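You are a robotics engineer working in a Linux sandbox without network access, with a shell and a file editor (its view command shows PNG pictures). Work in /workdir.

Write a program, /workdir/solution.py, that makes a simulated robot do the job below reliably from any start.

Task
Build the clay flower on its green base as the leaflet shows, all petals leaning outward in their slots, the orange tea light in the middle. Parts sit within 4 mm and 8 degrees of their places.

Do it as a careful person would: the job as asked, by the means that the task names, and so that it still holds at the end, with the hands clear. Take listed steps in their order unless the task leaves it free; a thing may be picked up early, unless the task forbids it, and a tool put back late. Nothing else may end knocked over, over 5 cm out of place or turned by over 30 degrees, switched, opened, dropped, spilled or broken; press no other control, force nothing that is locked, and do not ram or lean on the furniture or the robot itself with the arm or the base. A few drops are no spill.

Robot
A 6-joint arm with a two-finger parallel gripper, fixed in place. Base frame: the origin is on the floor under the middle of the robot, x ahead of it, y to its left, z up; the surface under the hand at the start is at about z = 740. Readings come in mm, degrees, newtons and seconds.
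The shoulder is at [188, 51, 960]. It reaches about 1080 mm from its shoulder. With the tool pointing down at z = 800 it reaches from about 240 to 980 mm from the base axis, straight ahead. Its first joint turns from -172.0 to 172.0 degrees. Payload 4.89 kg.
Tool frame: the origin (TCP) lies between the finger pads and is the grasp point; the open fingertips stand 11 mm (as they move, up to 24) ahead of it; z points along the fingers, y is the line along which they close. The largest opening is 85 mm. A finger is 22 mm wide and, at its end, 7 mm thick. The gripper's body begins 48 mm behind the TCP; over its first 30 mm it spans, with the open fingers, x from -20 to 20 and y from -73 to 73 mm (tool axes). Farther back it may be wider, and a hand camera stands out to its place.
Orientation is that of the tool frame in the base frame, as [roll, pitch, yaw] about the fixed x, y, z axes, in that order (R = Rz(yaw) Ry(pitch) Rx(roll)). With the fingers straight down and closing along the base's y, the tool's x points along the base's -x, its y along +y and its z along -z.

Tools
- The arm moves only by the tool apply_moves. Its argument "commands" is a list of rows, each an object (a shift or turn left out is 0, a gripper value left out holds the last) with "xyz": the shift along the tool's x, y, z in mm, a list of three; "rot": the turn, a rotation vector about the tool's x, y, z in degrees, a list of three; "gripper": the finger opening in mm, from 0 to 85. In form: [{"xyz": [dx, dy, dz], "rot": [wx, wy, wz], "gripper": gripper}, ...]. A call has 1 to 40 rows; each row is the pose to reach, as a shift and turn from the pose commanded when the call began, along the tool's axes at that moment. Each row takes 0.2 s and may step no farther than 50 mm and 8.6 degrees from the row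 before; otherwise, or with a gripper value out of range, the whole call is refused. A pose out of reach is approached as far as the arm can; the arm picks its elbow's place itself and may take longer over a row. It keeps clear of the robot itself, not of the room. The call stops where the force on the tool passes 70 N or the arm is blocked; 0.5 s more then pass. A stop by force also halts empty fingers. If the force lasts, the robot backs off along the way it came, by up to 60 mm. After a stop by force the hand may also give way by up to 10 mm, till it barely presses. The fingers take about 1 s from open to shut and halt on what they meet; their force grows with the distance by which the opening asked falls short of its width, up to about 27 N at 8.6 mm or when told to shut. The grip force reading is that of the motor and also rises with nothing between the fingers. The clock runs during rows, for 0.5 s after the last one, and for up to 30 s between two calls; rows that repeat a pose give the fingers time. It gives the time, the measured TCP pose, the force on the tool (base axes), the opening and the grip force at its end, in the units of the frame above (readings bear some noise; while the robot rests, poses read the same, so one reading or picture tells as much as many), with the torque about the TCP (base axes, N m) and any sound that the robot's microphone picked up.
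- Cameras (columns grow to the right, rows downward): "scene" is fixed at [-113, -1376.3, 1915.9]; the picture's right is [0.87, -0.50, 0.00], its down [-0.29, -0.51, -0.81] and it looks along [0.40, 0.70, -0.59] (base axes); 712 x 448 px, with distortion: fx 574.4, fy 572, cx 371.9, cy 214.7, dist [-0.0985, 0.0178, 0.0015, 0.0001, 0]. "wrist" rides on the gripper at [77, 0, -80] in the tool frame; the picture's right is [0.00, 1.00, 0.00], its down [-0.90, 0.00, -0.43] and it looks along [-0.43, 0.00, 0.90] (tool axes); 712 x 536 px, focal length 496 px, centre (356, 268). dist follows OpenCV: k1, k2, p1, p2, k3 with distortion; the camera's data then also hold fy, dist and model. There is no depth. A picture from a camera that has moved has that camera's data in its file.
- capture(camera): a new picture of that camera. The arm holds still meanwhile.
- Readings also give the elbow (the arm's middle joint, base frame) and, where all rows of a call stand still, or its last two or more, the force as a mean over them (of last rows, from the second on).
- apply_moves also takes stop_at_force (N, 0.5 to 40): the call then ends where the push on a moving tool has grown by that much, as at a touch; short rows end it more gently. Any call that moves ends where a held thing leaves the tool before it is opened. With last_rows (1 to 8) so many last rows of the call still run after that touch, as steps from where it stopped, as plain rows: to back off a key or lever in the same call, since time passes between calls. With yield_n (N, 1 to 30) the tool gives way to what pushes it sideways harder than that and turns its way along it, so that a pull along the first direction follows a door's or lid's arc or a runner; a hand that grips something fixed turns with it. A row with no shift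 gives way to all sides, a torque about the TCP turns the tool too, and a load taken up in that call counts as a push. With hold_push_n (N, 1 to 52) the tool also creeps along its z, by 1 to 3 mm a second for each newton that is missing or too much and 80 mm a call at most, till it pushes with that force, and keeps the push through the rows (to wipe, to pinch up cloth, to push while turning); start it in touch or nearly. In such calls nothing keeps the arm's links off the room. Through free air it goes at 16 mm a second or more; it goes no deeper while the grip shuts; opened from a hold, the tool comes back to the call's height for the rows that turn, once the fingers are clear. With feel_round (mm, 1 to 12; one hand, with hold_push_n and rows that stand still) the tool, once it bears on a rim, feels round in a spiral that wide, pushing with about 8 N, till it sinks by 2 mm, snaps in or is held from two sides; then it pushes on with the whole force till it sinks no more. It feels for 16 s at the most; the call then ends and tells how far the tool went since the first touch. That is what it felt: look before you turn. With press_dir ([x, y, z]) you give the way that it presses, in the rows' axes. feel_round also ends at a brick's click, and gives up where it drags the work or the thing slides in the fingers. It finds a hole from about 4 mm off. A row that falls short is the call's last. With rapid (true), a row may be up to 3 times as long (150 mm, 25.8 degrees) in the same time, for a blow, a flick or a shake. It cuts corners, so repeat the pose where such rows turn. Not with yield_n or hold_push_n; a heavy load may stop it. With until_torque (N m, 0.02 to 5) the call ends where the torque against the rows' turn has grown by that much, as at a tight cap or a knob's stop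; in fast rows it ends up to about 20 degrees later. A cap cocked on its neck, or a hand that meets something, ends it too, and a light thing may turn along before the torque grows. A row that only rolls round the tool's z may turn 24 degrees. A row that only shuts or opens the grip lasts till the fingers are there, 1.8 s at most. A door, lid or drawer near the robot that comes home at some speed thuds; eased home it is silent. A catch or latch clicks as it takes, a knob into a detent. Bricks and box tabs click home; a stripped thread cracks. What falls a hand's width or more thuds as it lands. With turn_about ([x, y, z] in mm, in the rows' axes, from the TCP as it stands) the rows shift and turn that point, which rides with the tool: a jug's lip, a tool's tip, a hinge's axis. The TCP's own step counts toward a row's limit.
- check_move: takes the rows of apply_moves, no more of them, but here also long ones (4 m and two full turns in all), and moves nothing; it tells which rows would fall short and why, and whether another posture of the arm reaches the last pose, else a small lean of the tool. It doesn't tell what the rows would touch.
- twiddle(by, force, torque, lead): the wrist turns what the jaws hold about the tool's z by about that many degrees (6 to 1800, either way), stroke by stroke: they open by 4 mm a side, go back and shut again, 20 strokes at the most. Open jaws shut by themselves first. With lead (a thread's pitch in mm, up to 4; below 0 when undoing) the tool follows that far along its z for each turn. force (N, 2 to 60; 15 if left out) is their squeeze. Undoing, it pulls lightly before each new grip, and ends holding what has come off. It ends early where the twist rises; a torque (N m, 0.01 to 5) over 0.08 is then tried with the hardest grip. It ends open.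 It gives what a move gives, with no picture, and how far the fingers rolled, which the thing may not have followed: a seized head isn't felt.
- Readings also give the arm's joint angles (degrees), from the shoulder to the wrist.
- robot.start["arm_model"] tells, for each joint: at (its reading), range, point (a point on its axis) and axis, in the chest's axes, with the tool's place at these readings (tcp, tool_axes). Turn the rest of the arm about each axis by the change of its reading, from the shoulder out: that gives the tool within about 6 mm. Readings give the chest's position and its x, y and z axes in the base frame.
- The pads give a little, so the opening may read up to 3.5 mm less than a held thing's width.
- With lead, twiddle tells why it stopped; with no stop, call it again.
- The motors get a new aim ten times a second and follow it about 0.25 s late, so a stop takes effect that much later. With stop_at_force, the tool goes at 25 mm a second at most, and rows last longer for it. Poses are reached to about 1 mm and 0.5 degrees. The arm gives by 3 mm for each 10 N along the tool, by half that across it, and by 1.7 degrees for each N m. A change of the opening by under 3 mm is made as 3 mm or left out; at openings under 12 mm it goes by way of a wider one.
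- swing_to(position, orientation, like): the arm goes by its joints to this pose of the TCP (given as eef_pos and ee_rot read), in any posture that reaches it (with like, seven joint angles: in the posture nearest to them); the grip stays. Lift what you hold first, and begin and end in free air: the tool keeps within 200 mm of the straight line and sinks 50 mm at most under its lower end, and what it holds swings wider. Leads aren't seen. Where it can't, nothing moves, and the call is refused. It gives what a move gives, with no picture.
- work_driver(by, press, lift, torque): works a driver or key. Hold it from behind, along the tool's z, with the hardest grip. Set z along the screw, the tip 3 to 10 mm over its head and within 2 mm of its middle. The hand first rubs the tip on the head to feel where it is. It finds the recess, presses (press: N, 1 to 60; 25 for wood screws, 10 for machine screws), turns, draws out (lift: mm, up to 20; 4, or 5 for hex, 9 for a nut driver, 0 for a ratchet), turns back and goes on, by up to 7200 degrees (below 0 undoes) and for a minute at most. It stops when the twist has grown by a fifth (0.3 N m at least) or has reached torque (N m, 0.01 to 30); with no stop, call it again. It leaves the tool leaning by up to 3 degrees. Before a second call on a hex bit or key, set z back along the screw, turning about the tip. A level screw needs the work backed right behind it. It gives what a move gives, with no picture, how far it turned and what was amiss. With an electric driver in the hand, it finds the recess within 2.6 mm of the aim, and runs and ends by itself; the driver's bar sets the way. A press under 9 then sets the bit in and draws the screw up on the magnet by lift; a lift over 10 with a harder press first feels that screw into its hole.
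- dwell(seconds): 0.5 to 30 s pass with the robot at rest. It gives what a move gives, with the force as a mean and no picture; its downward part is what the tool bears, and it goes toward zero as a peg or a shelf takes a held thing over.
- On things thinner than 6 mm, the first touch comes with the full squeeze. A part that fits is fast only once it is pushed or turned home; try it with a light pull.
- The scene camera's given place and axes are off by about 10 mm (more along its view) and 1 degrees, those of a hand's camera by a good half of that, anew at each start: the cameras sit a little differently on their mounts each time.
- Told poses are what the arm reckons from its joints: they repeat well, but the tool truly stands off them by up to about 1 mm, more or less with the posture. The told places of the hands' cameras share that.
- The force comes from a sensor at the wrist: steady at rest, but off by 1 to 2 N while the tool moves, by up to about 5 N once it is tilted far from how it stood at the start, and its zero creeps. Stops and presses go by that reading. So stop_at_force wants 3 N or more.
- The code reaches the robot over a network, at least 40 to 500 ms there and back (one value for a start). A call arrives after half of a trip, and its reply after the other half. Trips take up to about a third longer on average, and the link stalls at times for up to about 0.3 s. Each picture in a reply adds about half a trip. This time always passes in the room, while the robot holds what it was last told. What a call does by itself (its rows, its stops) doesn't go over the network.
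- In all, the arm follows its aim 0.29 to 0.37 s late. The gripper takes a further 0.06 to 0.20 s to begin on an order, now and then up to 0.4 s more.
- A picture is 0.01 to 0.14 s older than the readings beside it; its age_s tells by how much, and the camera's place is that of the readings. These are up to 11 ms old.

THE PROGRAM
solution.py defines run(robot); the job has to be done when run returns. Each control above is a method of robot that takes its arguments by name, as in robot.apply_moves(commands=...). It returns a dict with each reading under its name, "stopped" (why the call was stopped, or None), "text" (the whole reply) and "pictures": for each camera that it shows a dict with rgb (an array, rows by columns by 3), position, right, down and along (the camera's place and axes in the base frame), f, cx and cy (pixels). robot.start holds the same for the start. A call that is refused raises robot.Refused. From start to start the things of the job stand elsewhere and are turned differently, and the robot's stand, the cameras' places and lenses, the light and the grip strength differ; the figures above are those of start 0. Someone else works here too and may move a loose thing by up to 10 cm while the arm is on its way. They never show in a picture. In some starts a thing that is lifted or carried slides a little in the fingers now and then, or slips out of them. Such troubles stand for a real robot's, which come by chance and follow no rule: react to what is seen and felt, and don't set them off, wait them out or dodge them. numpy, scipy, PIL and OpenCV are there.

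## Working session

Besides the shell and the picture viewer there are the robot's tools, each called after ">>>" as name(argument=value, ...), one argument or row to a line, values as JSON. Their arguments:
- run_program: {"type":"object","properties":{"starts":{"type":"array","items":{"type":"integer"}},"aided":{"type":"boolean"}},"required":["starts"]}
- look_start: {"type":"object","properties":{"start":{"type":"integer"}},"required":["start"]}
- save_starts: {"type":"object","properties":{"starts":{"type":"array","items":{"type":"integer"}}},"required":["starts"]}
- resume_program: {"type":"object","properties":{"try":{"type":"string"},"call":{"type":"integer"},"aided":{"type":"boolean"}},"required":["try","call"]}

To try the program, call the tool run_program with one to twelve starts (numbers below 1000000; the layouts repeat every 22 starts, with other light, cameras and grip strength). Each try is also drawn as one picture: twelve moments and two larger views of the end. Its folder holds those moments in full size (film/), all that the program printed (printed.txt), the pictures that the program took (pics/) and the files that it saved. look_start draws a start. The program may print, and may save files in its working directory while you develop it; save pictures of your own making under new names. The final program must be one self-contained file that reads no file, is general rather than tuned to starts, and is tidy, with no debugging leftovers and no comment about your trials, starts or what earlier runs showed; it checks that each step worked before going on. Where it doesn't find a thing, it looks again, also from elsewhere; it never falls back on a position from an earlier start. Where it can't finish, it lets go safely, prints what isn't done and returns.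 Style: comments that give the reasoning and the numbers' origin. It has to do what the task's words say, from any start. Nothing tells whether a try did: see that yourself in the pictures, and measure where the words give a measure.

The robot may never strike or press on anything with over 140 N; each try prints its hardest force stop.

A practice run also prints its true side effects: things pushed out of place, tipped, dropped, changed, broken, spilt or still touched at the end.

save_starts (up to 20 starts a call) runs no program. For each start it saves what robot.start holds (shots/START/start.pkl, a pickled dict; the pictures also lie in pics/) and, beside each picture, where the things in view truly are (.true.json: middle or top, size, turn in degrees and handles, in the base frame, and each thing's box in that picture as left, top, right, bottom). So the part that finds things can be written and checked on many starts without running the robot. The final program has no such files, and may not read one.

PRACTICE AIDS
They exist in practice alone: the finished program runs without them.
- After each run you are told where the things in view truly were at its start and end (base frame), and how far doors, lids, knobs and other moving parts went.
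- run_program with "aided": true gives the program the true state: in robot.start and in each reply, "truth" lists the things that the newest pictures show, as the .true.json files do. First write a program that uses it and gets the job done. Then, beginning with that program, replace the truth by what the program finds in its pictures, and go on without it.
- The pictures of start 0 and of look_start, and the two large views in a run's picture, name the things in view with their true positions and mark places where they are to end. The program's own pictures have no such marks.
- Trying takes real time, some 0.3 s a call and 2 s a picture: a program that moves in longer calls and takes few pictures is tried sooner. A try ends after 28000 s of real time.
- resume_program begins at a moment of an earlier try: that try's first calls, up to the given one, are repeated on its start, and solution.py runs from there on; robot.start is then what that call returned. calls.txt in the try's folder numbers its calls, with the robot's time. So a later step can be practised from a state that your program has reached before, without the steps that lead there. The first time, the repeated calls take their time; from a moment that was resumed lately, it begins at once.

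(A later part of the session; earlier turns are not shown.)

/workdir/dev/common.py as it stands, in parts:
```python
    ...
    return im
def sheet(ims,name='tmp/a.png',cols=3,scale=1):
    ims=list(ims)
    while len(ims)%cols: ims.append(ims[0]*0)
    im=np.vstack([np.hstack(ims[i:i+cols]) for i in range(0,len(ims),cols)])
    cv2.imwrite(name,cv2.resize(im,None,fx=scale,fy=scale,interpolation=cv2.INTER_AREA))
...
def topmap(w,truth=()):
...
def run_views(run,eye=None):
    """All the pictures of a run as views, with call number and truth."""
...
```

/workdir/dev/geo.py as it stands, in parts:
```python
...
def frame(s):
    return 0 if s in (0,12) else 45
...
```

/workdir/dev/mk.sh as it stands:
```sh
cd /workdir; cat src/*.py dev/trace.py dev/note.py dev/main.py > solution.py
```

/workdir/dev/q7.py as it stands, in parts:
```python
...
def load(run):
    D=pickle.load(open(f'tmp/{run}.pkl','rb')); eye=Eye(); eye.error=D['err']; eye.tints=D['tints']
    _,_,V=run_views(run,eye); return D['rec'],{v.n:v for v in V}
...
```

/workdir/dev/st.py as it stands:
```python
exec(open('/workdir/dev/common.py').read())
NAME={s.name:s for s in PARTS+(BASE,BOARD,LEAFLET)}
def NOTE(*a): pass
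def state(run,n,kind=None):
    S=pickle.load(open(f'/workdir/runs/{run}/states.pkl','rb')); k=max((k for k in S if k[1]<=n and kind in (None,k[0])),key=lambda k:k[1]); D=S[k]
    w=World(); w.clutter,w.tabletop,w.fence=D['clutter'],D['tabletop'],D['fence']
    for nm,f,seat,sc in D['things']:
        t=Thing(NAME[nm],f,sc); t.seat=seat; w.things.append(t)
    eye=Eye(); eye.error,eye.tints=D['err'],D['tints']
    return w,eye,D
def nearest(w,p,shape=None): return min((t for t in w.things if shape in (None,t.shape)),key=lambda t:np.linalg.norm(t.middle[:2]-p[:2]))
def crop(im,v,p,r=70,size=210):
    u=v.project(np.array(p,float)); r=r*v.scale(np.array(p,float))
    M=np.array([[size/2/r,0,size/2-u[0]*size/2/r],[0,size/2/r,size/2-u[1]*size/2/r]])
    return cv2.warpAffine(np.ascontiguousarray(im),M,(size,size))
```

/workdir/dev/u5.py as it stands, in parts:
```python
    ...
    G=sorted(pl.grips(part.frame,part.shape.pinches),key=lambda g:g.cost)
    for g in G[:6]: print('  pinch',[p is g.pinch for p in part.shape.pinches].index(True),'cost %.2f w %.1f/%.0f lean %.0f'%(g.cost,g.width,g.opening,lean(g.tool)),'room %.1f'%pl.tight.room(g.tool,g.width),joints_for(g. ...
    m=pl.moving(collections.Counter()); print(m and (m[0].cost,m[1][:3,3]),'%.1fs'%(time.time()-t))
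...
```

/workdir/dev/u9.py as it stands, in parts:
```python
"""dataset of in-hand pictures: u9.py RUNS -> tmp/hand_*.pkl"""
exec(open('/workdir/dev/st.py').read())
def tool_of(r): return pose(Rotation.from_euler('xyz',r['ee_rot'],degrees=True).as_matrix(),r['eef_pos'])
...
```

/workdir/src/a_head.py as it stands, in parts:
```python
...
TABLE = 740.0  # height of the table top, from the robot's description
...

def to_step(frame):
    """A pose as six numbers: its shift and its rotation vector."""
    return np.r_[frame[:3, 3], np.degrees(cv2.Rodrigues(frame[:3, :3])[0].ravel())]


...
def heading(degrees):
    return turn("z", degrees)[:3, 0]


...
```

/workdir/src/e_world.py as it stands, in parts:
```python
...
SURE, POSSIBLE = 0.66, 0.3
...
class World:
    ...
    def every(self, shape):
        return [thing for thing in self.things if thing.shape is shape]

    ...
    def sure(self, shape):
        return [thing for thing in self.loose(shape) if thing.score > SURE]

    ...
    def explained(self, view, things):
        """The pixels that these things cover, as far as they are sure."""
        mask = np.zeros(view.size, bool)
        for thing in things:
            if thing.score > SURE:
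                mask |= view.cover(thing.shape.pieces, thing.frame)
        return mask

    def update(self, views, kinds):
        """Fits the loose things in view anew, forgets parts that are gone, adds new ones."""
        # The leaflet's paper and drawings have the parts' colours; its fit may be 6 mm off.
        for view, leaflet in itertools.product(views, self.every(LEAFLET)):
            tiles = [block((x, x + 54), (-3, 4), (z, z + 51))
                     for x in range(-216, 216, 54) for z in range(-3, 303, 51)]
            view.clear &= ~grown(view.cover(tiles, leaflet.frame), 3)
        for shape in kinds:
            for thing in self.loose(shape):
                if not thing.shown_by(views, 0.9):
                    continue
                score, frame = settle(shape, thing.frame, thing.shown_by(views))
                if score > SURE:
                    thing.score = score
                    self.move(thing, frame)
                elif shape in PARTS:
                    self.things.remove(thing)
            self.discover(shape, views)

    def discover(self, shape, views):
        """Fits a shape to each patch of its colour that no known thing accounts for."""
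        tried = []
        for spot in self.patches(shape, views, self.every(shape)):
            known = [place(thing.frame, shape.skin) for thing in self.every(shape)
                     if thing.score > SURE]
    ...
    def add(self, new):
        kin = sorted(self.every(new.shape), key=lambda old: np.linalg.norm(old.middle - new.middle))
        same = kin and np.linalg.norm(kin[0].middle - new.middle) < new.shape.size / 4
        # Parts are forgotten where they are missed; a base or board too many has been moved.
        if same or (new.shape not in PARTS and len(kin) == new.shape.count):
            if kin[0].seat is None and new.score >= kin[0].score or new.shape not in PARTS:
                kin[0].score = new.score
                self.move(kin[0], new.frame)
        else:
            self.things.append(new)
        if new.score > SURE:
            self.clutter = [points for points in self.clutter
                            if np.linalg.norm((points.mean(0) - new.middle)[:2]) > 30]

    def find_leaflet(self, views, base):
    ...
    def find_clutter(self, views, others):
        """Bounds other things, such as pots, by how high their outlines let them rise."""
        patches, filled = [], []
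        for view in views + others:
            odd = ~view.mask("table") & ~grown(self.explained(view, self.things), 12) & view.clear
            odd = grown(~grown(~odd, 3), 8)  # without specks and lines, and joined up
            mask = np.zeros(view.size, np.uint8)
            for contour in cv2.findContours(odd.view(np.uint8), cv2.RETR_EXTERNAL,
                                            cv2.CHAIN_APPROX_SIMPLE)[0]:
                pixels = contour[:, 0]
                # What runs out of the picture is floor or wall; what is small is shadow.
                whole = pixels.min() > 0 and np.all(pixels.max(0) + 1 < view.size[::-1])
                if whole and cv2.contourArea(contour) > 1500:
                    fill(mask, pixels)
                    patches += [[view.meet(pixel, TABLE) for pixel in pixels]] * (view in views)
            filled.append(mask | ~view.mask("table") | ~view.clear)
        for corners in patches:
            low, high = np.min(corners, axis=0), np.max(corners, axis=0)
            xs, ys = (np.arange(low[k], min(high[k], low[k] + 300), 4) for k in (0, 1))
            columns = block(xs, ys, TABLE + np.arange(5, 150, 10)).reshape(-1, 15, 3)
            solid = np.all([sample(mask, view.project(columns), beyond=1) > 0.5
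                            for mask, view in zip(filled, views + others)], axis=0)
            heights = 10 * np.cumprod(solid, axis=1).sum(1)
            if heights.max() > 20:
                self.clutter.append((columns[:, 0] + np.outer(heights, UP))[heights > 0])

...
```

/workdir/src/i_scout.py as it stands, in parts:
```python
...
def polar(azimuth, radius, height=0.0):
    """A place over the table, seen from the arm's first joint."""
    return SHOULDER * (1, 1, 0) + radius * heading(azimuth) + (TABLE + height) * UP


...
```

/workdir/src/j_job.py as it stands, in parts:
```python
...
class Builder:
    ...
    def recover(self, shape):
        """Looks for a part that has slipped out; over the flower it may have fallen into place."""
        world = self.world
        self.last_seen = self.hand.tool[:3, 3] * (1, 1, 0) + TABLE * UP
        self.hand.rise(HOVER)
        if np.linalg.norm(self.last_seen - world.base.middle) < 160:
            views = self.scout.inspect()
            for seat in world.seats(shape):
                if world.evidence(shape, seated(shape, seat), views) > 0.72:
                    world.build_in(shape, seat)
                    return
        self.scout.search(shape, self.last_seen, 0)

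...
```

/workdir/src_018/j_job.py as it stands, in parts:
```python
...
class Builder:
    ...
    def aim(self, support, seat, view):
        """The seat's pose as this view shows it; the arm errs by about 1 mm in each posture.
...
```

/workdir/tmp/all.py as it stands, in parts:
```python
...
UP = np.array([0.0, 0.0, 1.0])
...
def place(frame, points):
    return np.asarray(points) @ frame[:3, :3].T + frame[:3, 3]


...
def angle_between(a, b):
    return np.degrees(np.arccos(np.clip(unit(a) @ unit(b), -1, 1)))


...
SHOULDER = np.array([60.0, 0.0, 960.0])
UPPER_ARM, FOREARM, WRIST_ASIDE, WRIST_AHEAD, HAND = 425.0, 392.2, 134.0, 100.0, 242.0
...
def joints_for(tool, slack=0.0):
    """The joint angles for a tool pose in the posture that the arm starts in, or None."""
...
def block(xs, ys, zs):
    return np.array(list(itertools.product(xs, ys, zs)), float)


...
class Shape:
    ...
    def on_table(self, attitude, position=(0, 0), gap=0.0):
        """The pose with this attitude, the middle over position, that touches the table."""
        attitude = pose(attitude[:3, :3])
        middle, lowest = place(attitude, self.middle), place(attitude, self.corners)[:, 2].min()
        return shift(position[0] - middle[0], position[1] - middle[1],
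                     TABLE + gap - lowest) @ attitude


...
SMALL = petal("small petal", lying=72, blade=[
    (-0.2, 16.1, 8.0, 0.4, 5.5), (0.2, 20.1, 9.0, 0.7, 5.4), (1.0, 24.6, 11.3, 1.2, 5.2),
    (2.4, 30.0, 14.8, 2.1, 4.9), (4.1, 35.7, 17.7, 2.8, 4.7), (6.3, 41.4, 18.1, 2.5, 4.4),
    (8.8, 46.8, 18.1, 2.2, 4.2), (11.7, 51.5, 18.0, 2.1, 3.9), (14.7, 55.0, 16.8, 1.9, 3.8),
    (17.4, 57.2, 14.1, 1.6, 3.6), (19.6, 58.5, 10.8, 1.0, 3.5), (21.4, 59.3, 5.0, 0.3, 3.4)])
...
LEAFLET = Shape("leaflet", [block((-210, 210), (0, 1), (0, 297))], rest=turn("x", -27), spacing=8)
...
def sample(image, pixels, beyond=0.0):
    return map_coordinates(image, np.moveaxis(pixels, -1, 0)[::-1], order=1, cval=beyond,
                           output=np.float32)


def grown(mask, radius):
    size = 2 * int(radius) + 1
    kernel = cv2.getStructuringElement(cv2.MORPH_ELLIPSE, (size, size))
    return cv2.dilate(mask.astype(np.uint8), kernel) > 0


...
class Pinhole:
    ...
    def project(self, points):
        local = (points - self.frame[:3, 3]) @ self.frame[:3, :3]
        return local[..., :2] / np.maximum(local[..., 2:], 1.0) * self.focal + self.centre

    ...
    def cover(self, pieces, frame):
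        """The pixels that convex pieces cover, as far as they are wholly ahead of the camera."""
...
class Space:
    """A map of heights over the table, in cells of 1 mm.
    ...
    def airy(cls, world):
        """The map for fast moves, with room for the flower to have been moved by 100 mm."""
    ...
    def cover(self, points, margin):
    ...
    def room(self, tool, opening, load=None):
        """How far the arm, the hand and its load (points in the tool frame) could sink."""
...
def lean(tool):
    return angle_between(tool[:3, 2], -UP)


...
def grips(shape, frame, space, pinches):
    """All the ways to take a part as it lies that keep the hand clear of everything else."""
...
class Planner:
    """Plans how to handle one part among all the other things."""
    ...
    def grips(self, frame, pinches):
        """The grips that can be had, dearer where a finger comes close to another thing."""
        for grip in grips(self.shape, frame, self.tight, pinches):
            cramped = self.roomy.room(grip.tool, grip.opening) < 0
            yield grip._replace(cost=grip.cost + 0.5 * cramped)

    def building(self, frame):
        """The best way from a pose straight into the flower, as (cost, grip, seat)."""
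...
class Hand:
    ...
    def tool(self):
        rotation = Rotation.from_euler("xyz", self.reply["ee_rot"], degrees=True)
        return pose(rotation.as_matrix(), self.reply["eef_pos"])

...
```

```bash
cd /workdir; cat > dev/v1.py <<'E'
exec(open('/workdir/dev/st.py').read())
w,eye,D=state('023_start10',385,'handle')
for t in w.things: print(t.shape.name,t.middle,'%.2f'%t.score,'tilt %.0f'%angle_between(t.frame[:3,2],UP), t.seat is not None)
for c in w.clutter: print('clutter',c.min(0),c.max(0))
print(w.fence)
cv2.imwrite('tmp/a.png',topmap(w))
part=nearest(w,[619,387]); pl=Planner(w,part)
print(pl.building(part.frame)[0])
G=sorted(pl.grips(part.frame,part.shape.pinches),key=lambda g:g.cost)
print(len(G))
for g in G[:6]: print('  pinch',[p is g.pinch for p in part.shape.pinches].index(True),'cost %.2f w %.1f/%.0f lean %.0f'%(g.cost,g.width,g.opening,lean(g.tool)),'room %.1f'%pl.tight.room(g.tool,g.width))
print(part.frame, place(part.frame,part.shape.corners)[:,2].min())
E
python3 dev/v1.py
```

```text
base [451.99 478.19 756.51] 1.00 tilt 0 False
leaflet [892.33 393.87 872.54] 1.00 tilt 27 False
drying board [663.57 152.28 750.  ] 0.84 tilt 0 False
drying board [669.88 705.31 750.  ] 0.70 tilt 0 False
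small petal [-177.44  693.07  759.91] 0.46 tilt 93 False
large petal [718.8  367.92 743.57] 0.81 tilt 53 False
large petal [491.25 759.84 743.49] 0.88 tilt 52 False
large petal [599.43 582.3  751.28] 0.81 tilt 35 False
large petal [795.67 768.06 743.28] 0.90 tilt 56 False
tea light [ 531.99 -342.59  756.7 ] 0.38 tilt 38 False
small petal [ 655.87 -547.44  758.15] 0.50 tilt 74 False
small petal [ 671.59 -532.85  761.42] 0.50 tilt 125 False
small petal [ 676.52 -576.3   758.13] 0.50 tilt 103 False
small petal [ 687.79 -507.99  744.07] 0.31 tilt 72 False
tea light [ 538.85 -351.13  760.49] 0.50 tilt 63 False
tea light [ 549.23 -351.81  757.97] 0.55 tilt 40 False
small petal [ 784.85 -430.45  758.57] 0.51 tilt 92 False
small petal [ 792.9  -506.16  750.99] 0.42 tilt 84 False
small petal [ 801.13 -652.12  760.16] 0.52 tilt 96 False
large petal [ 578.98 -280.83  772.12] 0.40 tilt 130 False
large petal [655.5  854.59 744.27] 0.77 tilt 36 False
ring [452.   478.19 776.51] 1.00 tilt 0 True
candle seat [452.   478.19 793.01] 1.00 tilt 0 True
small petal [966.94 178.73 761.11] 0.32 tilt 96 False
tea light [452.   478.19 805.01] 1.00 tilt 0 True
small petal [619.22 386.84 744.07] 0.83 tilt 72 False
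small petal [491.16 500.65 790.61] 1.00 tilt 5 True
small petal [442.74 522.37 790.62] 1.00 tilt 5 True
small petal [948.88 177.06 761.51] 0.43 tilt 126 False
small petal [433.52 437.   790.62] 1.00 tilt 5 True
small petal [485.46 447.89 790.61] 1.00 tilt 5 True
clutter [582.29 365.42 755.  ] [642.29 405.42 895.  ]
clutter [902.03 -22.11 755.  ] [978.03  57.89 875.  ]
clutter [ 779.03 -472.83  755.  ] [ 859.03 -388.83  895.  ]
clutter [ 524.47 -460.01  755.  ] [ 568.47 -408.01  805.  ]
clutter [ 530.01 -310.6   755.  ] [ 574.01 -266.6   805.  ]
clutter [ 607.33 -356.84  755.  ] [ 647.33 -304.84  805.  ]
clutter [ 530.26 -309.51  755.  ] [ 574.26 -265.51  815.  ]
clutter [ 602.24 -441.33  755.  ] [ 642.24 -377.33  805.  ]
clutter [ 522.9  -458.04  755.  ] [ 566.9  -406.04  805.  ]
clutter [ 600.19 -346.13  755.  ] [ 644.19 -302.13  805.  ]
clutter [ 911.06 -268.31  755.  ] [1015.06 -164.31  895.  ]
clutter [ 517.87 -314.49  755.  ] [ 573.87 -266.49  895.  ]
clutter [ 931.08 -148.79  755.  ] [1031.08  -56.79  875.  ]
clutter [ 987.16 -144.21  755.  ] [1043.16  -56.21  845.  ]
clutter [ 912.87 -295.34  755.  ] [1168.87 -163.34  895.  ]
clutter [ 932.59 -148.12  755.  ] [1004.59  -56.12  875.  ]
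clutter [902.9  -17.89 755.  ] [994.9   70.11 845.  ]
[[   -0.26    -0.97  -425.01]
 [   -0.97     0.26  -425.01]
 [   -0.71     0.71  -425.01]
 [   -0.65     0.76  -432.96]
 [    0.97     0.26 -1132.96]
 [   -0.97    -0.26  -425.01]
 [   -0.71    -0.71  -425.01]
 [    0.26    -0.97  -425.01]
 [    0.32    -0.95  -431.49]
 [   -0.33     0.94  -727.88]
 [    1.       0.03 -1044.3 ]
 [    0.4      0.92 -1195.47]
 [    0.6     -0.8   -646.21]
 [   -0.13     0.99  -892.56]
 [   -0.26     0.97  -787.8 ]
 [    0.99     0.13 -1056.74]
 [    0.99     0.12 -1048.38]
 [    0.18     0.98 -1088.83]
 [    0.26     0.97 -1129.23]
 [    0.83     0.56 -1262.41]
 [    0.73     0.69 -1277.15]
 [    0.61     0.79 -1268.05]
 [    0.71     0.71 -1276.21]
 [    0.87    -0.5   -860.49]
 [    0.88    -0.47  -877.57]
 [    0.71    -0.71  -727.45]
 [    1.      -0.07 -1029.12]
 [    0.98    -0.17 -1002.88]
 [    0.97    -0.26  -973.09]
 [    0.75    -0.66  -766.16]
 [    0.93    -0.38  -927.35]
 [    0.96    -0.28  -967.18]
 [    0.81    -0.59  -809.73]
 [    0.79    -0.61  -800.24]
 [    1.      -0.02  -955.05]]
inf
0
[[ -0.13  -0.31  -0.94 650.73]
 [  0.99  -0.04  -0.13 391.03]
 [  0.    -0.95   0.31 743.25]
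 [  0.     0.     0.     1.  ]] 739.999015461788
```

```bash
cd /workdir; head -3 runs/023_start10/dbg.txt | cut -c1-1500; cat > dev/v2.py <<'E'
exec(open('/workdir/dev/st.py').read())
w,eye,D=state('023_start10',385,'handle')
_,log,V=run_views('023_start10',eye)
p=np.array([615,387,745.])
ims=[]
for v in V:
    if v.n<100 or v.n>375:
        u=v.project(p)
        if 0<u[0]<712 and 0<u[1]<536:
            im=crop(v.rgb[:,:,::-1],v,p,120,240); cv2.putText(im,str(v.n),(5,20),0,.6,(255,255,255),2); ims.append(im)
sheet(ims,cols=6)
S=pickle.load(open('/workdir/runs/023_start10/states.pkl','rb'))
for k in sorted(S,key=lambda k:k[1])[:30]:
    print(k,[(n,place(f,SMALL.middle).round(),round(sc,2)) for n,f,s,sc in S[k]['things'] if np.linalg.norm(f[:2,3]-p[:2])<60], [c.mean(0).round() for c in S[k]['clutter'] if np.linalg.norm(c.mean(0)[:2]-p[:2])<60])
E
python3 dev/v2.py
```

```text
#58 t122 survey ([1, 1, 1, 1, 4, 5, 2, 1], 'calib', [0.6, 5.2, -5.1, -0.7, 0.2, -0.0], 'unsure', [('small petal', [619.0, 387.0], 0.5), ('small petal', [-177.0, 693.0], 0.46), ('tea light', [532.0, -343.0], 0.38), ('small petal', [656.0, -547.0], 0.5), ('small petal', [672.0, -533.0], 0.5), ('small petal', [677.0, -576.0], 0.5), ('small petal', [688.0, -508.0], 0.31), ('tea light', [539.0, -351.0], 0.5), ('tea light', [549.0, -352.0], 0.55), ('small petal', [785.0, -430.0], 0.51), ('small petal', [1014.0, -127.0], 0.35), ('small petal', [793.0, -506.0], 0.42), ('small petal', [801.0, -652.0], 0.52), ('large petal', [579.0, -281.0], 0.4)])
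#64 t142 choose ('ring', [484.0, 660.0, 756.0], 'tilt', '0', 'score 0.73')
   before [-0.02  0.06  0.  ] 0.79
('choose', 58) [('small petal', array([619., 387., 744.]), 0.5), ('small petal', array([584., 452., 744.]), np.float64(0.85))] [array([610., 387., 793.])]
('handle', 64) [('small petal', array([619., 387., 744.]), 0.5), ('small petal', array([584., 452., 744.]), np.float64(0.85))] [array([610., 387., 793.])]
('choose', 85) [('small petal', array([619., 387., 744.]), 0.5), ('small petal', array([584., 452., 744.]), np.float64(0.85))] [array([610., 387., 793.])]
('handle', 92) [('small petal', array([619., 387., 744.]), 0.5), ('small petal', array([584., 452., 744.]), np.float64(0.85))] [array([610., 387., 793.])]
('choose', 94) [('small petal', array([619., 387., 744.]), 0.5), ('small petal', array([584., 452., 744.]), np.float64(0.85))] [array([610., 387., 793.])]
('handle', 104) [('small petal', array([619., 387., 744.]), 0.5), ('small petal', array([584., 452., 744.]), np.float64(0.85))] [array([610., 387., 793.])]
('choose', 124) [('small petal', array([619., 387., 744.]), 0.5), ('small petal', array([584., 452., 744.]), np.float64(0.85))] [array([610., 387., 793.])]
('handle', 132) [('small petal', array([619., 387., 744.]), 0.5), ('small petal', array([584., 452., 744.]), np.float64(0.85))] [array([610., 387., 793.])]
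('choose', 205) [('small petal', array([619., 387., 744.]), 0.5), ('small petal', array([584., 452., 744.]), np.float64(0.85))] [array([610., 387., 793.])]
('handle', 212) [('small petal', array([619., 387., 744.]), 0.5), ('small petal', array([584., 452., 744.]), np.float64(0.85))] [array([610., 387., 793.])]
('choose', 234) [('small petal', array([619., 387., 744.]), 0.5), ('small petal', array([584., 452., 744.]), np.float64(0.85))] [array([610., 387., 793.])]
('handle', 241) [('small petal', array([584., 453., 744.]), np.float64(0.84)), ('small petal', array([619., 387., 744.]), np.float64(0.62))] [array([610., 387., 793.])]
('choose', 263) [('small petal', array([619., 387., 744.]), np.float64(0.62))] [array([610., 387., 793.])]
('handle', 270) [('small petal', array([619., 387., 744.]), np.float64(0.62))] [array([610., 387., 793.])]
('choose', 290) [('small petal', array([619., 387., 744.]), np.float64(0.62))] [array([610., 387., 793.])]
('handle', 297) [('small petal', array([619., 387., 744.]), np.float64(0.62))] [array([610., 387., 793.])]
('choose', 328) [('small petal', array([619., 387., 744.]), np.float64(0.62))] [array([610., 387., 793.])]
('handle', 335) [('small petal', array([619., 387., 744.]), np.float64(0.62))] [array([610., 387., 793.])]
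('choose', 348) [('small petal', array([619., 387., 744.]), np.float64(0.62))] [array([610., 387., 793.])]
('handle', 356) [('small petal', array([619., 387., 744.]), np.float64(0.85))] [array([610., 387., 793.])]
('choose', 377) [('small petal', array([619., 387., 744.]), np.float64(0.85))] [array([610., 387., 793.])]
('handle', 385) [('small petal', array([619., 387., 744.]), np.float64(0.83))] [array([610., 387., 793.])]
('choose', 385) [('small petal', array([619., 387., 744.]), np.float64(0.83))] [array([610., 387., 793.])]
('handle', 393) [('small petal', array([619., 387., 744.]), np.float64(0.86))] [array([610., 387., 793.])]
('choose', 393) [('small petal', array([619., 387., 744.]), np.float64(0.86))] [array([610., 387., 793.])]
('handle', 401) [('small petal', array([619., 387., 744.]), np.float64(0.83))] [array([610., 387., 793.])]
```

View /workdir/tmp/a.png

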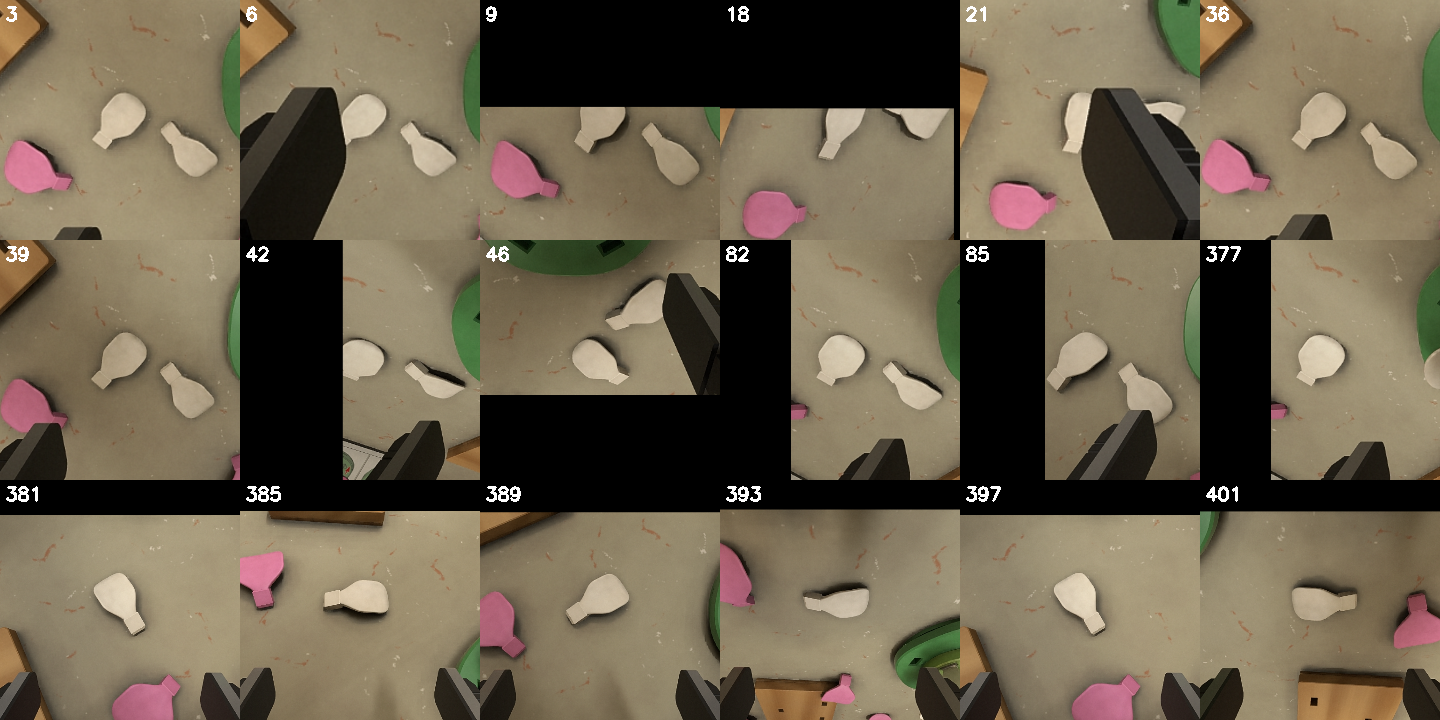

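```bash
cd /workdir; python3 - <<'E'
import re
p='src/e_world.py'; s=open(p).read()
s=s.replace('''                mask |= view.cover(thing.shape.pieces, thing.frame)
        return mask
''','''                mask |= view.cover(thing.shape.pieces, thing.frame)
        return mask

    def odd(self, view):
        """The pixels that show neither table nor a known thing, without specks, and joined up."""
        odd = ~view.mask("table") & ~grown(self.explained(view, self.things), 12) & view.clear
        return grown(~grown(~odd, 3), 8)
''')
s=s.replace('''            self.discover(shape, views)

    def discover''','''            self.discover(shape, views)
        for view in views:  # what was taken for clutter may have been a part, half hidden
            bare = (view.clear & ~self.odd(view)).view(np.uint8)
            self.clutter = [tops for tops in self.clutter
                            if sample(bare, view.project(on_table(tops))).mean() < 0.95]

    def discover''')
s=s.replace('''        if new.score > SURE:
            self.clutter = [points for points in self.clutter
                            if np.linalg.norm((points.mean(0) - new.middle)[:2]) > 30]
''','')
s=s.replace('''            odd = ~view.mask("table") & ~grown(self.explained(view, self.things), 12) & view.clear
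            odd = grown(~grown(~odd, 3), 8)  # without specks and lines, and joined up
            mask = np.zeros(view.size, np.uint8)
            for contour in cv2.findContours(odd.view(np.uint8), cv2.RETR_EXTERNAL,''','''            mask = np.zeros(view.size, np.uint8)
            for contour in cv2.findContours(self.odd(view).view(np.uint8), cv2.RETR_EXTERNAL,''')
s=s.replace("on_table(tops)","grounded(tops)")
open(p,'w').write(s)
p='src/a_head.py'; s=open(p).read()
s=s.replace('''def to_step(frame):''','''def grounded(points):
    """The places on the table under some points."""
    return points * (1, 1, 0) + TABLE * UP


def to_step(frame):''')
open(p,'w').write(s)
p='src/j_job.py'; s=open(p).read()
s=s.replace("self.hand.tool[:3, 3] * (1, 1, 0) + TABLE * UP","grounded(self.hand.tool[:3, 3])")
open(p,'w').write(s)
p='src/i_scout.py'; s=open(p).read()
s=s.replace("SHOULDER * (1, 1, 0) + radius * heading(azimuth) + (TABLE + height) * UP","grounded(SHOULDER) + radius * heading(azimuth) + height * UP")
open(p,'w').write(s)
E
cat > dev/v3.py <<'E'
exec(open('/workdir/dev/st.py').read())
ims=[]
for run in sorted(glob.glob('/workdir/runs/02[13]_*')):
    run=run.split('/')[-1]
    S=pickle.load(open(f'/workdir/runs/{run}/states.pkl','rb'))
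    _,log,V=run_views(run)
    gone=set(); n0=None
    for k in sorted(S,key=lambda k:k[1]):
        if k[0]!='handle': continue
        w,eye,D=state(run,k[1],'handle'); n0=n0 or len(w.clutter)
        for v in [v for v in V if v.n<=k[1]][-2:]:
            v.eye=eye; v.aim(); v.masks={}
            for leaflet in w.every(LEAFLET):
                tiles = [block((x, x + 54), (-3, 4), (z, z + 51)) for x in range(-216, 216, 54) for z in range(-3, 303, 51)]
                v.clear &= ~grown(v.cover(tiles, leaflet.frame), 3)
            bare=(v.clear&~w.odd(v)).view(np.uint8)
            for c in w.clutter:
                sh=sample(bare,v.project(grounded(c))).mean(); key=tuple(c.mean(0).round())
                if sh>0.5 and key not in gone:
                    print(run,v.n,c.mean(0),len(c),'%.2f'%sh)
                    if sh>.95: gone.add(key)
                    im=crop(v.rgb[:,:,::-1],v,grounded(c).mean(0),100,200); cv2.putText(im,'%s %.2f'%(run[-2:],sh),(5,20),0,.6,(255,255,255),2); ims.append(im)
            v.masks={}
    print(run,n0)
sheet(ims,cols=7)
E
python3 dev/v3.py
```

```text
021_start13 6
021_start16 2
021_start21 5
021_start7 176 [1185.3   502.54  791.57] 661 0.83
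021_start7 179 [1092.69  485.59  816.09] 549 0.55
021_start7 5
023_start10 237 [610.39 386.81 793.31] 118 0.62
023_start10 297 [1008.97 -110.75  790.4 ] 126 0.91
023_start10 352 [610.39 386.81 793.31] 118 1.00
023_start10 17
023_start13 8
023_start17 10
023_start20 5
023_start8 126 [940.44 223.25 771.47] 68 0.80
023_start8 230 [789.44 496.53 776.1 ] 91 1.00
023_start8 17
```

View /workdir/tmp/a.png

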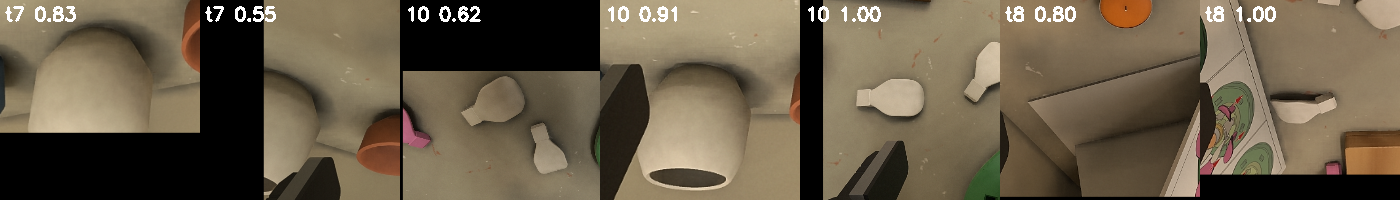

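```bash
cd /workdir; python3 - <<'E'
p='src/e_world.py'; s=open(p).read()
s=s.replace('''
    def odd(self, view):
        """The pixels that show neither table nor a known thing, without specks, and joined up."""
        odd = ~view.mask("table") & ~grown(self.explained(view, self.things), 12) & view.clear
        return grown(~grown(~odd, 3), 8)
''','')
s=s.replace('''        for view in views:  # what was taken for clutter may have been a part, half hidden
            bare = (view.clear & ~self.odd(view)).view(np.uint8)
            self.clutter = [tops for tops in self.clutter
                            if sample(bare, view.project(grounded(tops))).mean() < 0.95]
''','''            for thing in self.sure(shape):  # while half hidden, it may have passed for clutter
                self.clutter = [tops for tops in self.clutter
                                if np.linalg.norm((tops.mean(0) - thing.middle)[:2]) > 35]
''')
s=s.replace('''            mask = np.zeros(view.size, np.uint8)
            for contour in cv2.findContours(self.odd(view).view(np.uint8), cv2.RETR_EXTERNAL,''','''            odd = ~view.mask("table") & ~grown(self.explained(view, self.things), 12) & view.clear
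            odd = grown(~grown(~odd, 3), 8)  # without specks and lines, and joined up
            mask = np.zeros(view.size, np.uint8)
            for contour in cv2.findContours(odd.view(np.uint8), cv2.RETR_EXTERNAL,''')
open(p,'w').write(s)
E
grep -n "grounded" src/*.py; sh dev/mk.sh; python3 -c "import ast;ast.parse(open('solution.py').read())"
```

```text
src/a_head.py:54:def grounded(points):
src/i_scout.py:16:    return grounded(SHOULDER) + radius * heading(azimuth) + height * UP
src/j_job.py:65:        self.last_seen = grounded(self.hand.tool[:3, 3])
```

>>> run_program(
  starts=[10,0,1,2],
  aided=true,
)

```text
start 10: the program ran to its end; ended at 156 s after 66 calls; force stops 0; side effects: none; picture: runs/024_start10/film.png
truly, at the start (base frame, mm): clay flower base middle [452.0, 476.0, 756.0], turned -168.0 degrees; clay petal ring middle [484.0, 659.0, 755.0], turned -118.0 degrees; clay candle seat middle [635.0, -4.0, 751.0], turned 62.0 degrees; orange tea light middle [881.0, 126.0, 747.0], turned 48.0 degrees; large clay petal middle [641.0, 836.0, 753.0], turned 128.0 degrees; large clay petal middle [718.0, 368.0, 743.0], turned -162.0 degrees; large clay petal middle [599.0, 579.0, 753.0], turned -16.0 degrees; large clay petal middle [491.0, 759.0, 743.0], turned -172.0 degrees; large clay petal middle [795.0, 767.0, 743.0], turned 3.0 degrees; small clay petal middle [619.0, 386.0, 744.0], turned 97.0 degrees; small clay petal middle [584.0, 452.0, 744.0], turned -1.0 degrees; small clay petal middle [763.0, 252.0, 744.0], turned 40.0 degrees; small clay petal middle [797.0, -15.0, 744.0], turned -37.0 degrees; small clay petal middle [513.0, 177.0, 744.0], turned -48.0 degrees
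truly, at the end (base frame, mm): clay flower base middle [452.0, 476.0, 756.0], turned -168.0 degrees; clay petal ring middle [484.0, 659.0, 755.0], turned -118.0 degrees; orange tea light middle [881.0, 126.0, 747.0], turned 48.0 degrees; large clay petal middle [641.0, 836.0, 753.0], turned 128.0 degrees; large clay petal middle [718.0, 368.0, 743.0], turned -162.0 degrees; large clay petal middle [599.0, 579.0, 753.0], turned -16.0 degrees; large clay petal middle [491.0, 759.0, 743.0], turned -172.0 degrees; large clay petal middle [795.0, 767.0, 743.0], turned 3.0 degrees; small clay petal middle [619.0, 386.0, 744.0], turned 97.0 degrees; small clay petal middle [584.0, 452.0, 744.0], turned -1.0 degrees; small clay petal middle [763.0, 252.0, 744.0], turned 40.0 degrees; small clay petal middle [513.0, 177.0, 744.0], turned -48.0 degrees; steel stamp bed middle [565.0, -610.0, 756.0], turned -90.0 degrees; frame rest middle [680.0, -610.0, 746.0], turned -90.0 degrees
Not done: there is no free way for the hand.
Not built in: 1 x ring
Not built in: 1 x candle seat
Not built in: 1 x tea light
Not built in: 5 x small petal
Not built in: 5 x large petal

start 0: the program ran to its end; ended at 1186 s after 576 calls; force stops 0; side effects: none; picture: runs/024_start0/film.png
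truly, at the start (base frame, mm): clay flower base middle [678.0, -95.0, 756.0], turned 122.0 degrees; clay petal ring middle [322.0, 12.0, 755.0], turned 112.0 degrees; clay candle seat middle [506.0, -411.0, 751.0], turned 147.0 degrees; orange tea light middle [486.0, -71.0, 747.0], turned -178.0 degrees; large clay petal middle [521.0, 373.0, 743.0], turned -50.0 degrees; large clay petal middle [627.0, 70.0, 754.0], turned -15.0 degrees; large clay petal middle [804.0, 331.0, 743.0], turned 99.0 degrees; large clay petal middle [477.0, 87.0, 743.0], turned 141.0 degrees; large clay petal middle [768.0, 67.0, 743.0], turned -175.0 degrees; small clay petal middle [860.0, -334.0, 744.0], turned -116.0 degrees; small clay petal middle [778.0, -299.0, 744.0], turned -151.0 degrees; small clay petal middle [560.0, -259.0, 744.0], turned -68.0 degrees; small clay petal middle [658.0, -600.0, 744.0], turned -163.0 degrees; small clay petal middle [402.0, -276.0, 744.0], turned 64.0 degrees
truly, at the end (base frame, mm): clay flower base middle [678.0, -95.0, 756.0], turned 122.0 degrees; clay petal ring middle [679.0, -94.0, 776.0], turned 122.0 degrees; clay candle seat middle [678.0, -95.0, 793.0], turned 172.0 degrees; orange tea light middle [679.0, -95.0, 805.0], turned 170.0 degrees; large clay petal middle [698.0, -172.0, 772.0], turned -166.0 degrees; large clay petal middle [759.0, -101.0, 772.0], turned -94.0 degrees; large clay petal middle [710.0, -20.0, 772.0], turned -22.0 degrees; large clay petal middle [611.0, -137.0, 772.0], turned 122.0 degrees; large clay petal middle [618.0, -42.0, 772.0], turned 50.0 degrees; small clay petal middle [634.0, -92.0, 791.0], turned 86.0 degrees; small clay petal middle [713.0, -124.0, 791.0], turned -130.0 degrees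; small clay petal middle [717.0, -71.0, 791.0], turned -58.0 degrees; small clay petal middle [662.0, -136.0, 791.0], turned 158.0 degrees; small clay petal middle [668.0, -51.0, 791.0], turned 14.0 degrees; flower leaflet middle [917.0, -59.0, 873.0], turned -90.0 degrees; small petal drying board middle [664.0, -348.0, 750.0], turned -90.0 degrees

start 1: the program ran to its end; ended at 1096 s after 523 calls; force stops 0; side effects: none; picture: runs/024_start1/film.png
truly, at the start (base frame, mm): clay flower base middle [422.0, 567.0, 756.0], turned 129.0 degrees; clay petal ring middle [62.0, 632.0, 755.0], turned 178.0 degrees; clay candle seat middle [504.0, 403.0, 751.0], turned -72.0 degrees; orange tea light middle [526.0, 258.0, 747.0], turned -55.0 degrees; large clay petal middle [208.0, 559.0, 743.0], turned 8.0 degrees; large clay petal middle [254.0, 984.0, 743.0], turned -59.0 degrees; large clay petal middle [341.0, 366.0, 743.0], turned 144.0 degrees; large clay petal middle [405.0, 876.0, 743.0], turned -140.0 degrees; large clay petal middle [109.0, 800.0, 743.0], turned -162.0 degrees; small clay petal middle [854.0, 493.0, 744.0], turned -1.0 degrees; small clay petal middle [663.0, 189.0, 744.0], turned -48.0 degrees; small clay petal middle [764.0, 442.0, 753.0], turned 170.0 degrees; small clay petal middle [519.0, 706.0, 744.0], turned -43.0 degrees; small clay petal middle [605.0, 569.0, 744.0], turned 136.0 degrees; large petal drying board middle [297.0, 782.0, 750.0], turned -45.0 degrees
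truly, at the end (base frame, mm): clay flower base middle [422.0, 567.0, 756.0], turned 129.0 degrees; clay petal ring middle [423.0, 568.0, 776.0], turned 129.0 degrees; clay candle seat middle [423.0, 568.0, 793.0], turned -60.0 degrees; orange tea light middle [423.0, 567.0, 805.0], turned -35.0 degrees; large clay petal middle [443.0, 646.0, 772.0], turned -15.0 degrees; large clay petal middle [452.0, 493.0, 772.0], turned -159.0 degrees; large clay petal middle [355.0, 612.0, 772.0], turned 57.0 degrees; large clay petal middle [361.0, 517.0, 772.0], turned 129.0 degrees; large clay petal middle [503.0, 573.0, 772.0], turned -87.0 degrees; small clay petal middle [412.0, 525.0, 791.0], turned 165.0 degrees; small clay petal middle [406.0, 610.0, 791.0], turned 21.0 degrees; small clay petal middle [378.0, 565.0, 791.0], turned 93.0 degrees; small clay petal middle [458.0, 596.0, 791.0], turned -51.0 degrees; small clay petal middle [461.0, 543.0, 791.0], turned -123.0 degrees; large petal drying board middle [297.0, 782.0, 750.0], turned -45.0 degrees; flower leaflet middle [675.0, 746.0, 873.0], turned -50.0 degrees

start 2: the program ran to its end; ended at 857 s after 434 calls; force stops 0; side effects: none; picture: runs/024_start2/film.png
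truly, at the start (base frame, mm): clay flower base middle [495.0, 551.0, 756.0], turned 133.0 degrees; clay petal ring middle [453.0, 382.0, 755.0], turned 43.0 degrees; clay candle seat middle [956.0, 393.0, 751.0], turned 102.0 degrees; orange tea light middle [532.0, 311.0, 747.0], turned -120.0 degrees; large clay petal middle [383.0, 886.0, 754.0], turned 118.0 degrees; large clay petal middle [226.0, 435.0, 743.0], turned 180.0 degrees; large clay petal middle [215.0, 647.0, 743.0], turned -17.0 degrees; large clay petal middle [435.0, 832.0, 753.0], turned 92.0 degrees; large clay petal middle [321.0, 623.0, 743.0], turned 85.0 degrees; small clay petal middle [771.0, 215.0, 744.0], turned -55.0 degrees; small clay petal middle [516.0, 219.0, 744.0], turned 44.0 degrees; small clay petal middle [677.0, 567.0, 744.0], turned 43.0 degrees; small clay petal middle [552.0, 710.0, 744.0], turned 49.0 degrees; small clay petal middle [878.0, 546.0, 744.0], turned -89.0 degrees
truly, at the end (base frame, mm): clay flower base middle [495.0, 551.0, 756.0], turned 133.0 degrees; clay petal ring middle [496.0, 552.0, 776.0], turned 61.0 degrees; clay candle seat middle [496.0, 552.0, 793.0], turned 145.0 degrees; orange tea light middle [496.0, 552.0, 805.0], turned -102.0 degrees; large clay petal middle [531.0, 479.0, 772.0], turned -155.0 degrees; large clay petal middle [438.0, 497.0, 772.0], turned 133.0 degrees; large clay petal middle [512.0, 631.0, 772.0], turned -11.0 degrees; large clay petal middle [426.0, 591.0, 772.0], turned 61.0 degrees; large clay petal middle [576.0, 563.0, 772.0], turned -83.0 degrees; small clay petal middle [488.0, 508.0, 791.0], turned 169.0 degrees; small clay petal middle [536.0, 531.0, 791.0], turned -119.0 degrees; small clay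 petal middle [477.0, 593.0, 791.0], turned 25.0 degrees; small clay petal middle [529.0, 583.0, 791.0], turned -47.0 degrees; small clay petal middle [452.0, 547.0, 791.0], turned 97.0 degrees; small petal drying board middle [750.0, 401.0, 750.0], turned -45.0 degrees; flower leaflet middle [688.0, 815.0, 873.0], turned -44.0 degrees
```

```bash
cd /workdir; cat runs/024_start10/dbg.txt | cut -c1-900; python3 dev/rep.py 024_start0 024_start1 024_start2; cat > dev/v1.py <<'E'
exec(open('/workdir/dev/st.py').read())
w,eye,D=state('024_start10',385)
for t in w.things: print(t.shape.name,t.middle,'%.2f'%t.score,'tilt %.0f'%angle_between(t.frame[:3,2],UP), t.seat is not None)
print(D['tool'],D['joints'])
cv2.imwrite('tmp/a.png',topmap(w))
sp=Space.airy(w); print(sp.room(D['tool'],85), joints_for(D['tool']), w.fence@np.r_[place(D['tool'],(0,0,-HAND))[:2],1])
E
python3 dev/v1.py
```

```text
#65 t140 survey ([1, 1, 1, 1, 4, 5, 2, 1], 'calib', [0.6, 5.3, -5.2, -0.7, 0.2, -0.1], 'unsure', [('small petal', [619.0, 387.0], 0.5), ('tea light', [540.0, -348.0], 0.56), ('tea light', [550.0, -347.0], 0.41), ('small petal', [968.0, 183.0], 0.42), ('small petal', [958.0, 162.0], 0.39), ('small petal', [977.0, 191.0], 0.46), ('large petal', [569.0, -282.0], 0.31), ('large petal', [566.0, -264.0], 0.34), ('candle seat', [624.0, -886.0], 0.43), ('small petal', [792.0, -535.0], 0.3), ('small petal', [782.0, -450.0], 0.34), ('large petal', [634.0, -799.0], 0.32)])
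   ALERT stuck there is no free way for the hand
   ALERT stuck there is no free way for the hand
   ALERT stuck there is no free way for the hand
== 024_start0 #66 t125 survey ([1, 0, 1, 1, 5, 5, 2, 1], 'calib', [-0.1, -3.2, -2.3, -0.4
  #124 t252 search ('ring', array([679.21, -94.29, 756.51]))
  #129 t262 choose ('ring', [322.0, 11.0, 756.0], 'tilt', '0', 'score 0.63')
  moves 5 blind 0 printed: 
  moved []
== 024_start1 #52 t95 survey ([1, 1, 1, 1, 5, 5, 2, 1], 'calib', [-0.1, -3.7, 5.3, 0.9, -
  #119 t228 take False toll 0.0 cost 0.31 lean 0 cam 0.0 width 38.0/58.0 open 58
  #227 small petal held fit: d [ 1.19  0.74 -2.22] rot [-4.93  1.57 -2.29] edge 0.55>0.86 score 0.85 w 35.6
  moves 5 blind 0 printed: 
  moved [(116, 'orange tea light', [586.0, 268.0, 747.0], (61, 0))]
== 024_start10 #65 t140 survey ([1, 1, 1, 1, 4, 5, 2, 1], 'calib', [0.6, 5.3, -5.2, -0.7, 
      ALERT stuck there is no free way for the hand
      ALERT stuck there is no free way for the hand
      ALERT stuck there is no free way for the hand
  moves 0 blind 0 printed: Not done: there is no free way for the hand.
Not built in: 1 x ring
Not built in: 1 x candle seat
Not built in: 1 x tea light
Not built in: 5 x small petal
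Not built in: 5 x large petal

  moved []
== 024_start2 #52 t92 survey ([1, 1, 1, 1, 5, 5, 2, 1], 'calib', [-5.6, -0.8, 3.2, 0.1, 0

  moves 2 blind 1 printed: 
  moved []
base [451.98 478.15 756.51] 1.00 tilt 0 False
leaflet [892.64 394.07 872.54] 1.00 tilt 27 False
drying board [664.94 153.07 750.  ] 0.81 tilt 0 False
drying board [670.63 704.74 750.  ] 1.00 tilt 0 False
ring [483.43 659.77 755.5 ] 0.93 tilt 0 False
candle seat [635.26  -4.   751.  ] 0.92 tilt 0 False
tea light [881.51 127.11 747.5 ] 0.87 tilt 0 False
small petal [618.6  386.87 744.07] 0.50 tilt 72 False
small petal [512.92 177.27 743.56] 0.85 tilt 74 False
small petal [763.18 252.63 744.07] 0.78 tilt 72 False
small petal [583.98 452.03 744.07] 0.86 tilt 72 False
small petal [797.78 -15.75 743.85] 0.84 tilt 74 False
large petal [718.04 368.16 744.2 ] 0.87 tilt 53 False
large petal [490.86 759.82 743.48] 0.89 tilt 52 False
large petal [598.16 578.82 754.21] 0.89 tilt 38 False
large petal [645.1  844.5  743.33] 0.85 tilt 35 False
large petal [795.73 768.5  743.26] 0.86 tilt 56 False
tea light [ 540.26 -348.19  760.43] 0.56 tilt 67 False
tea light [ 549.5  -346.59  747.5 ] 0.41 tilt 0 False
small petal [967.65 182.59 758.85] 0.42 tilt 71 False
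small petal [957.83 161.91 778.71] 0.39 tilt 69 False
small petal [977.09 190.84 744.07] 0.46 tilt 72 False
large petal [ 569.35 -282.1   769.55] 0.31 tilt 116 False
large petal [ 565.78 -264.18  786.51] 0.34 tilt 146 False
candle seat [ 623.53 -885.79  761.47] 0.43 tilt 71 False
small petal [ 791.56 -535.3   756.5 ] 0.30 tilt 73 False
small petal [ 782.46 -449.76  765.01] 0.34 tilt 121 False
large petal [ 633.61 -798.8   769.39] 0.32 tilt 105 False
[[  -0.25    0.97   -0.02  620.5 ]
 [   0.97    0.25    0.06 -529.  ]
 [   0.06   -0.     -1.   1139.1 ]
 [   0.      0.      0.      1.  ]] [-53.7  45.   26.3  68.1  89.   21.8]
-inf [-53.7   44.99  26.32  68.07  88.92  21.76] [  -62.55 -1169.08 -1250.62 -1250.98  -888.17  -483.15   260.92   282.46 -1402.57  -455.17  -492.43  -669.92  -513.08 -1511.47 -1430.02   150.31 -1547.65 -1050.51
 -1197.09 -1320.78 -1218.4    -46.48   -88.89    98.39 -1495.68 -1514.75  -385.39  -162.24  -228.71    50.29  -234.6   -311.6      6.46    15.63  -315.96]
```

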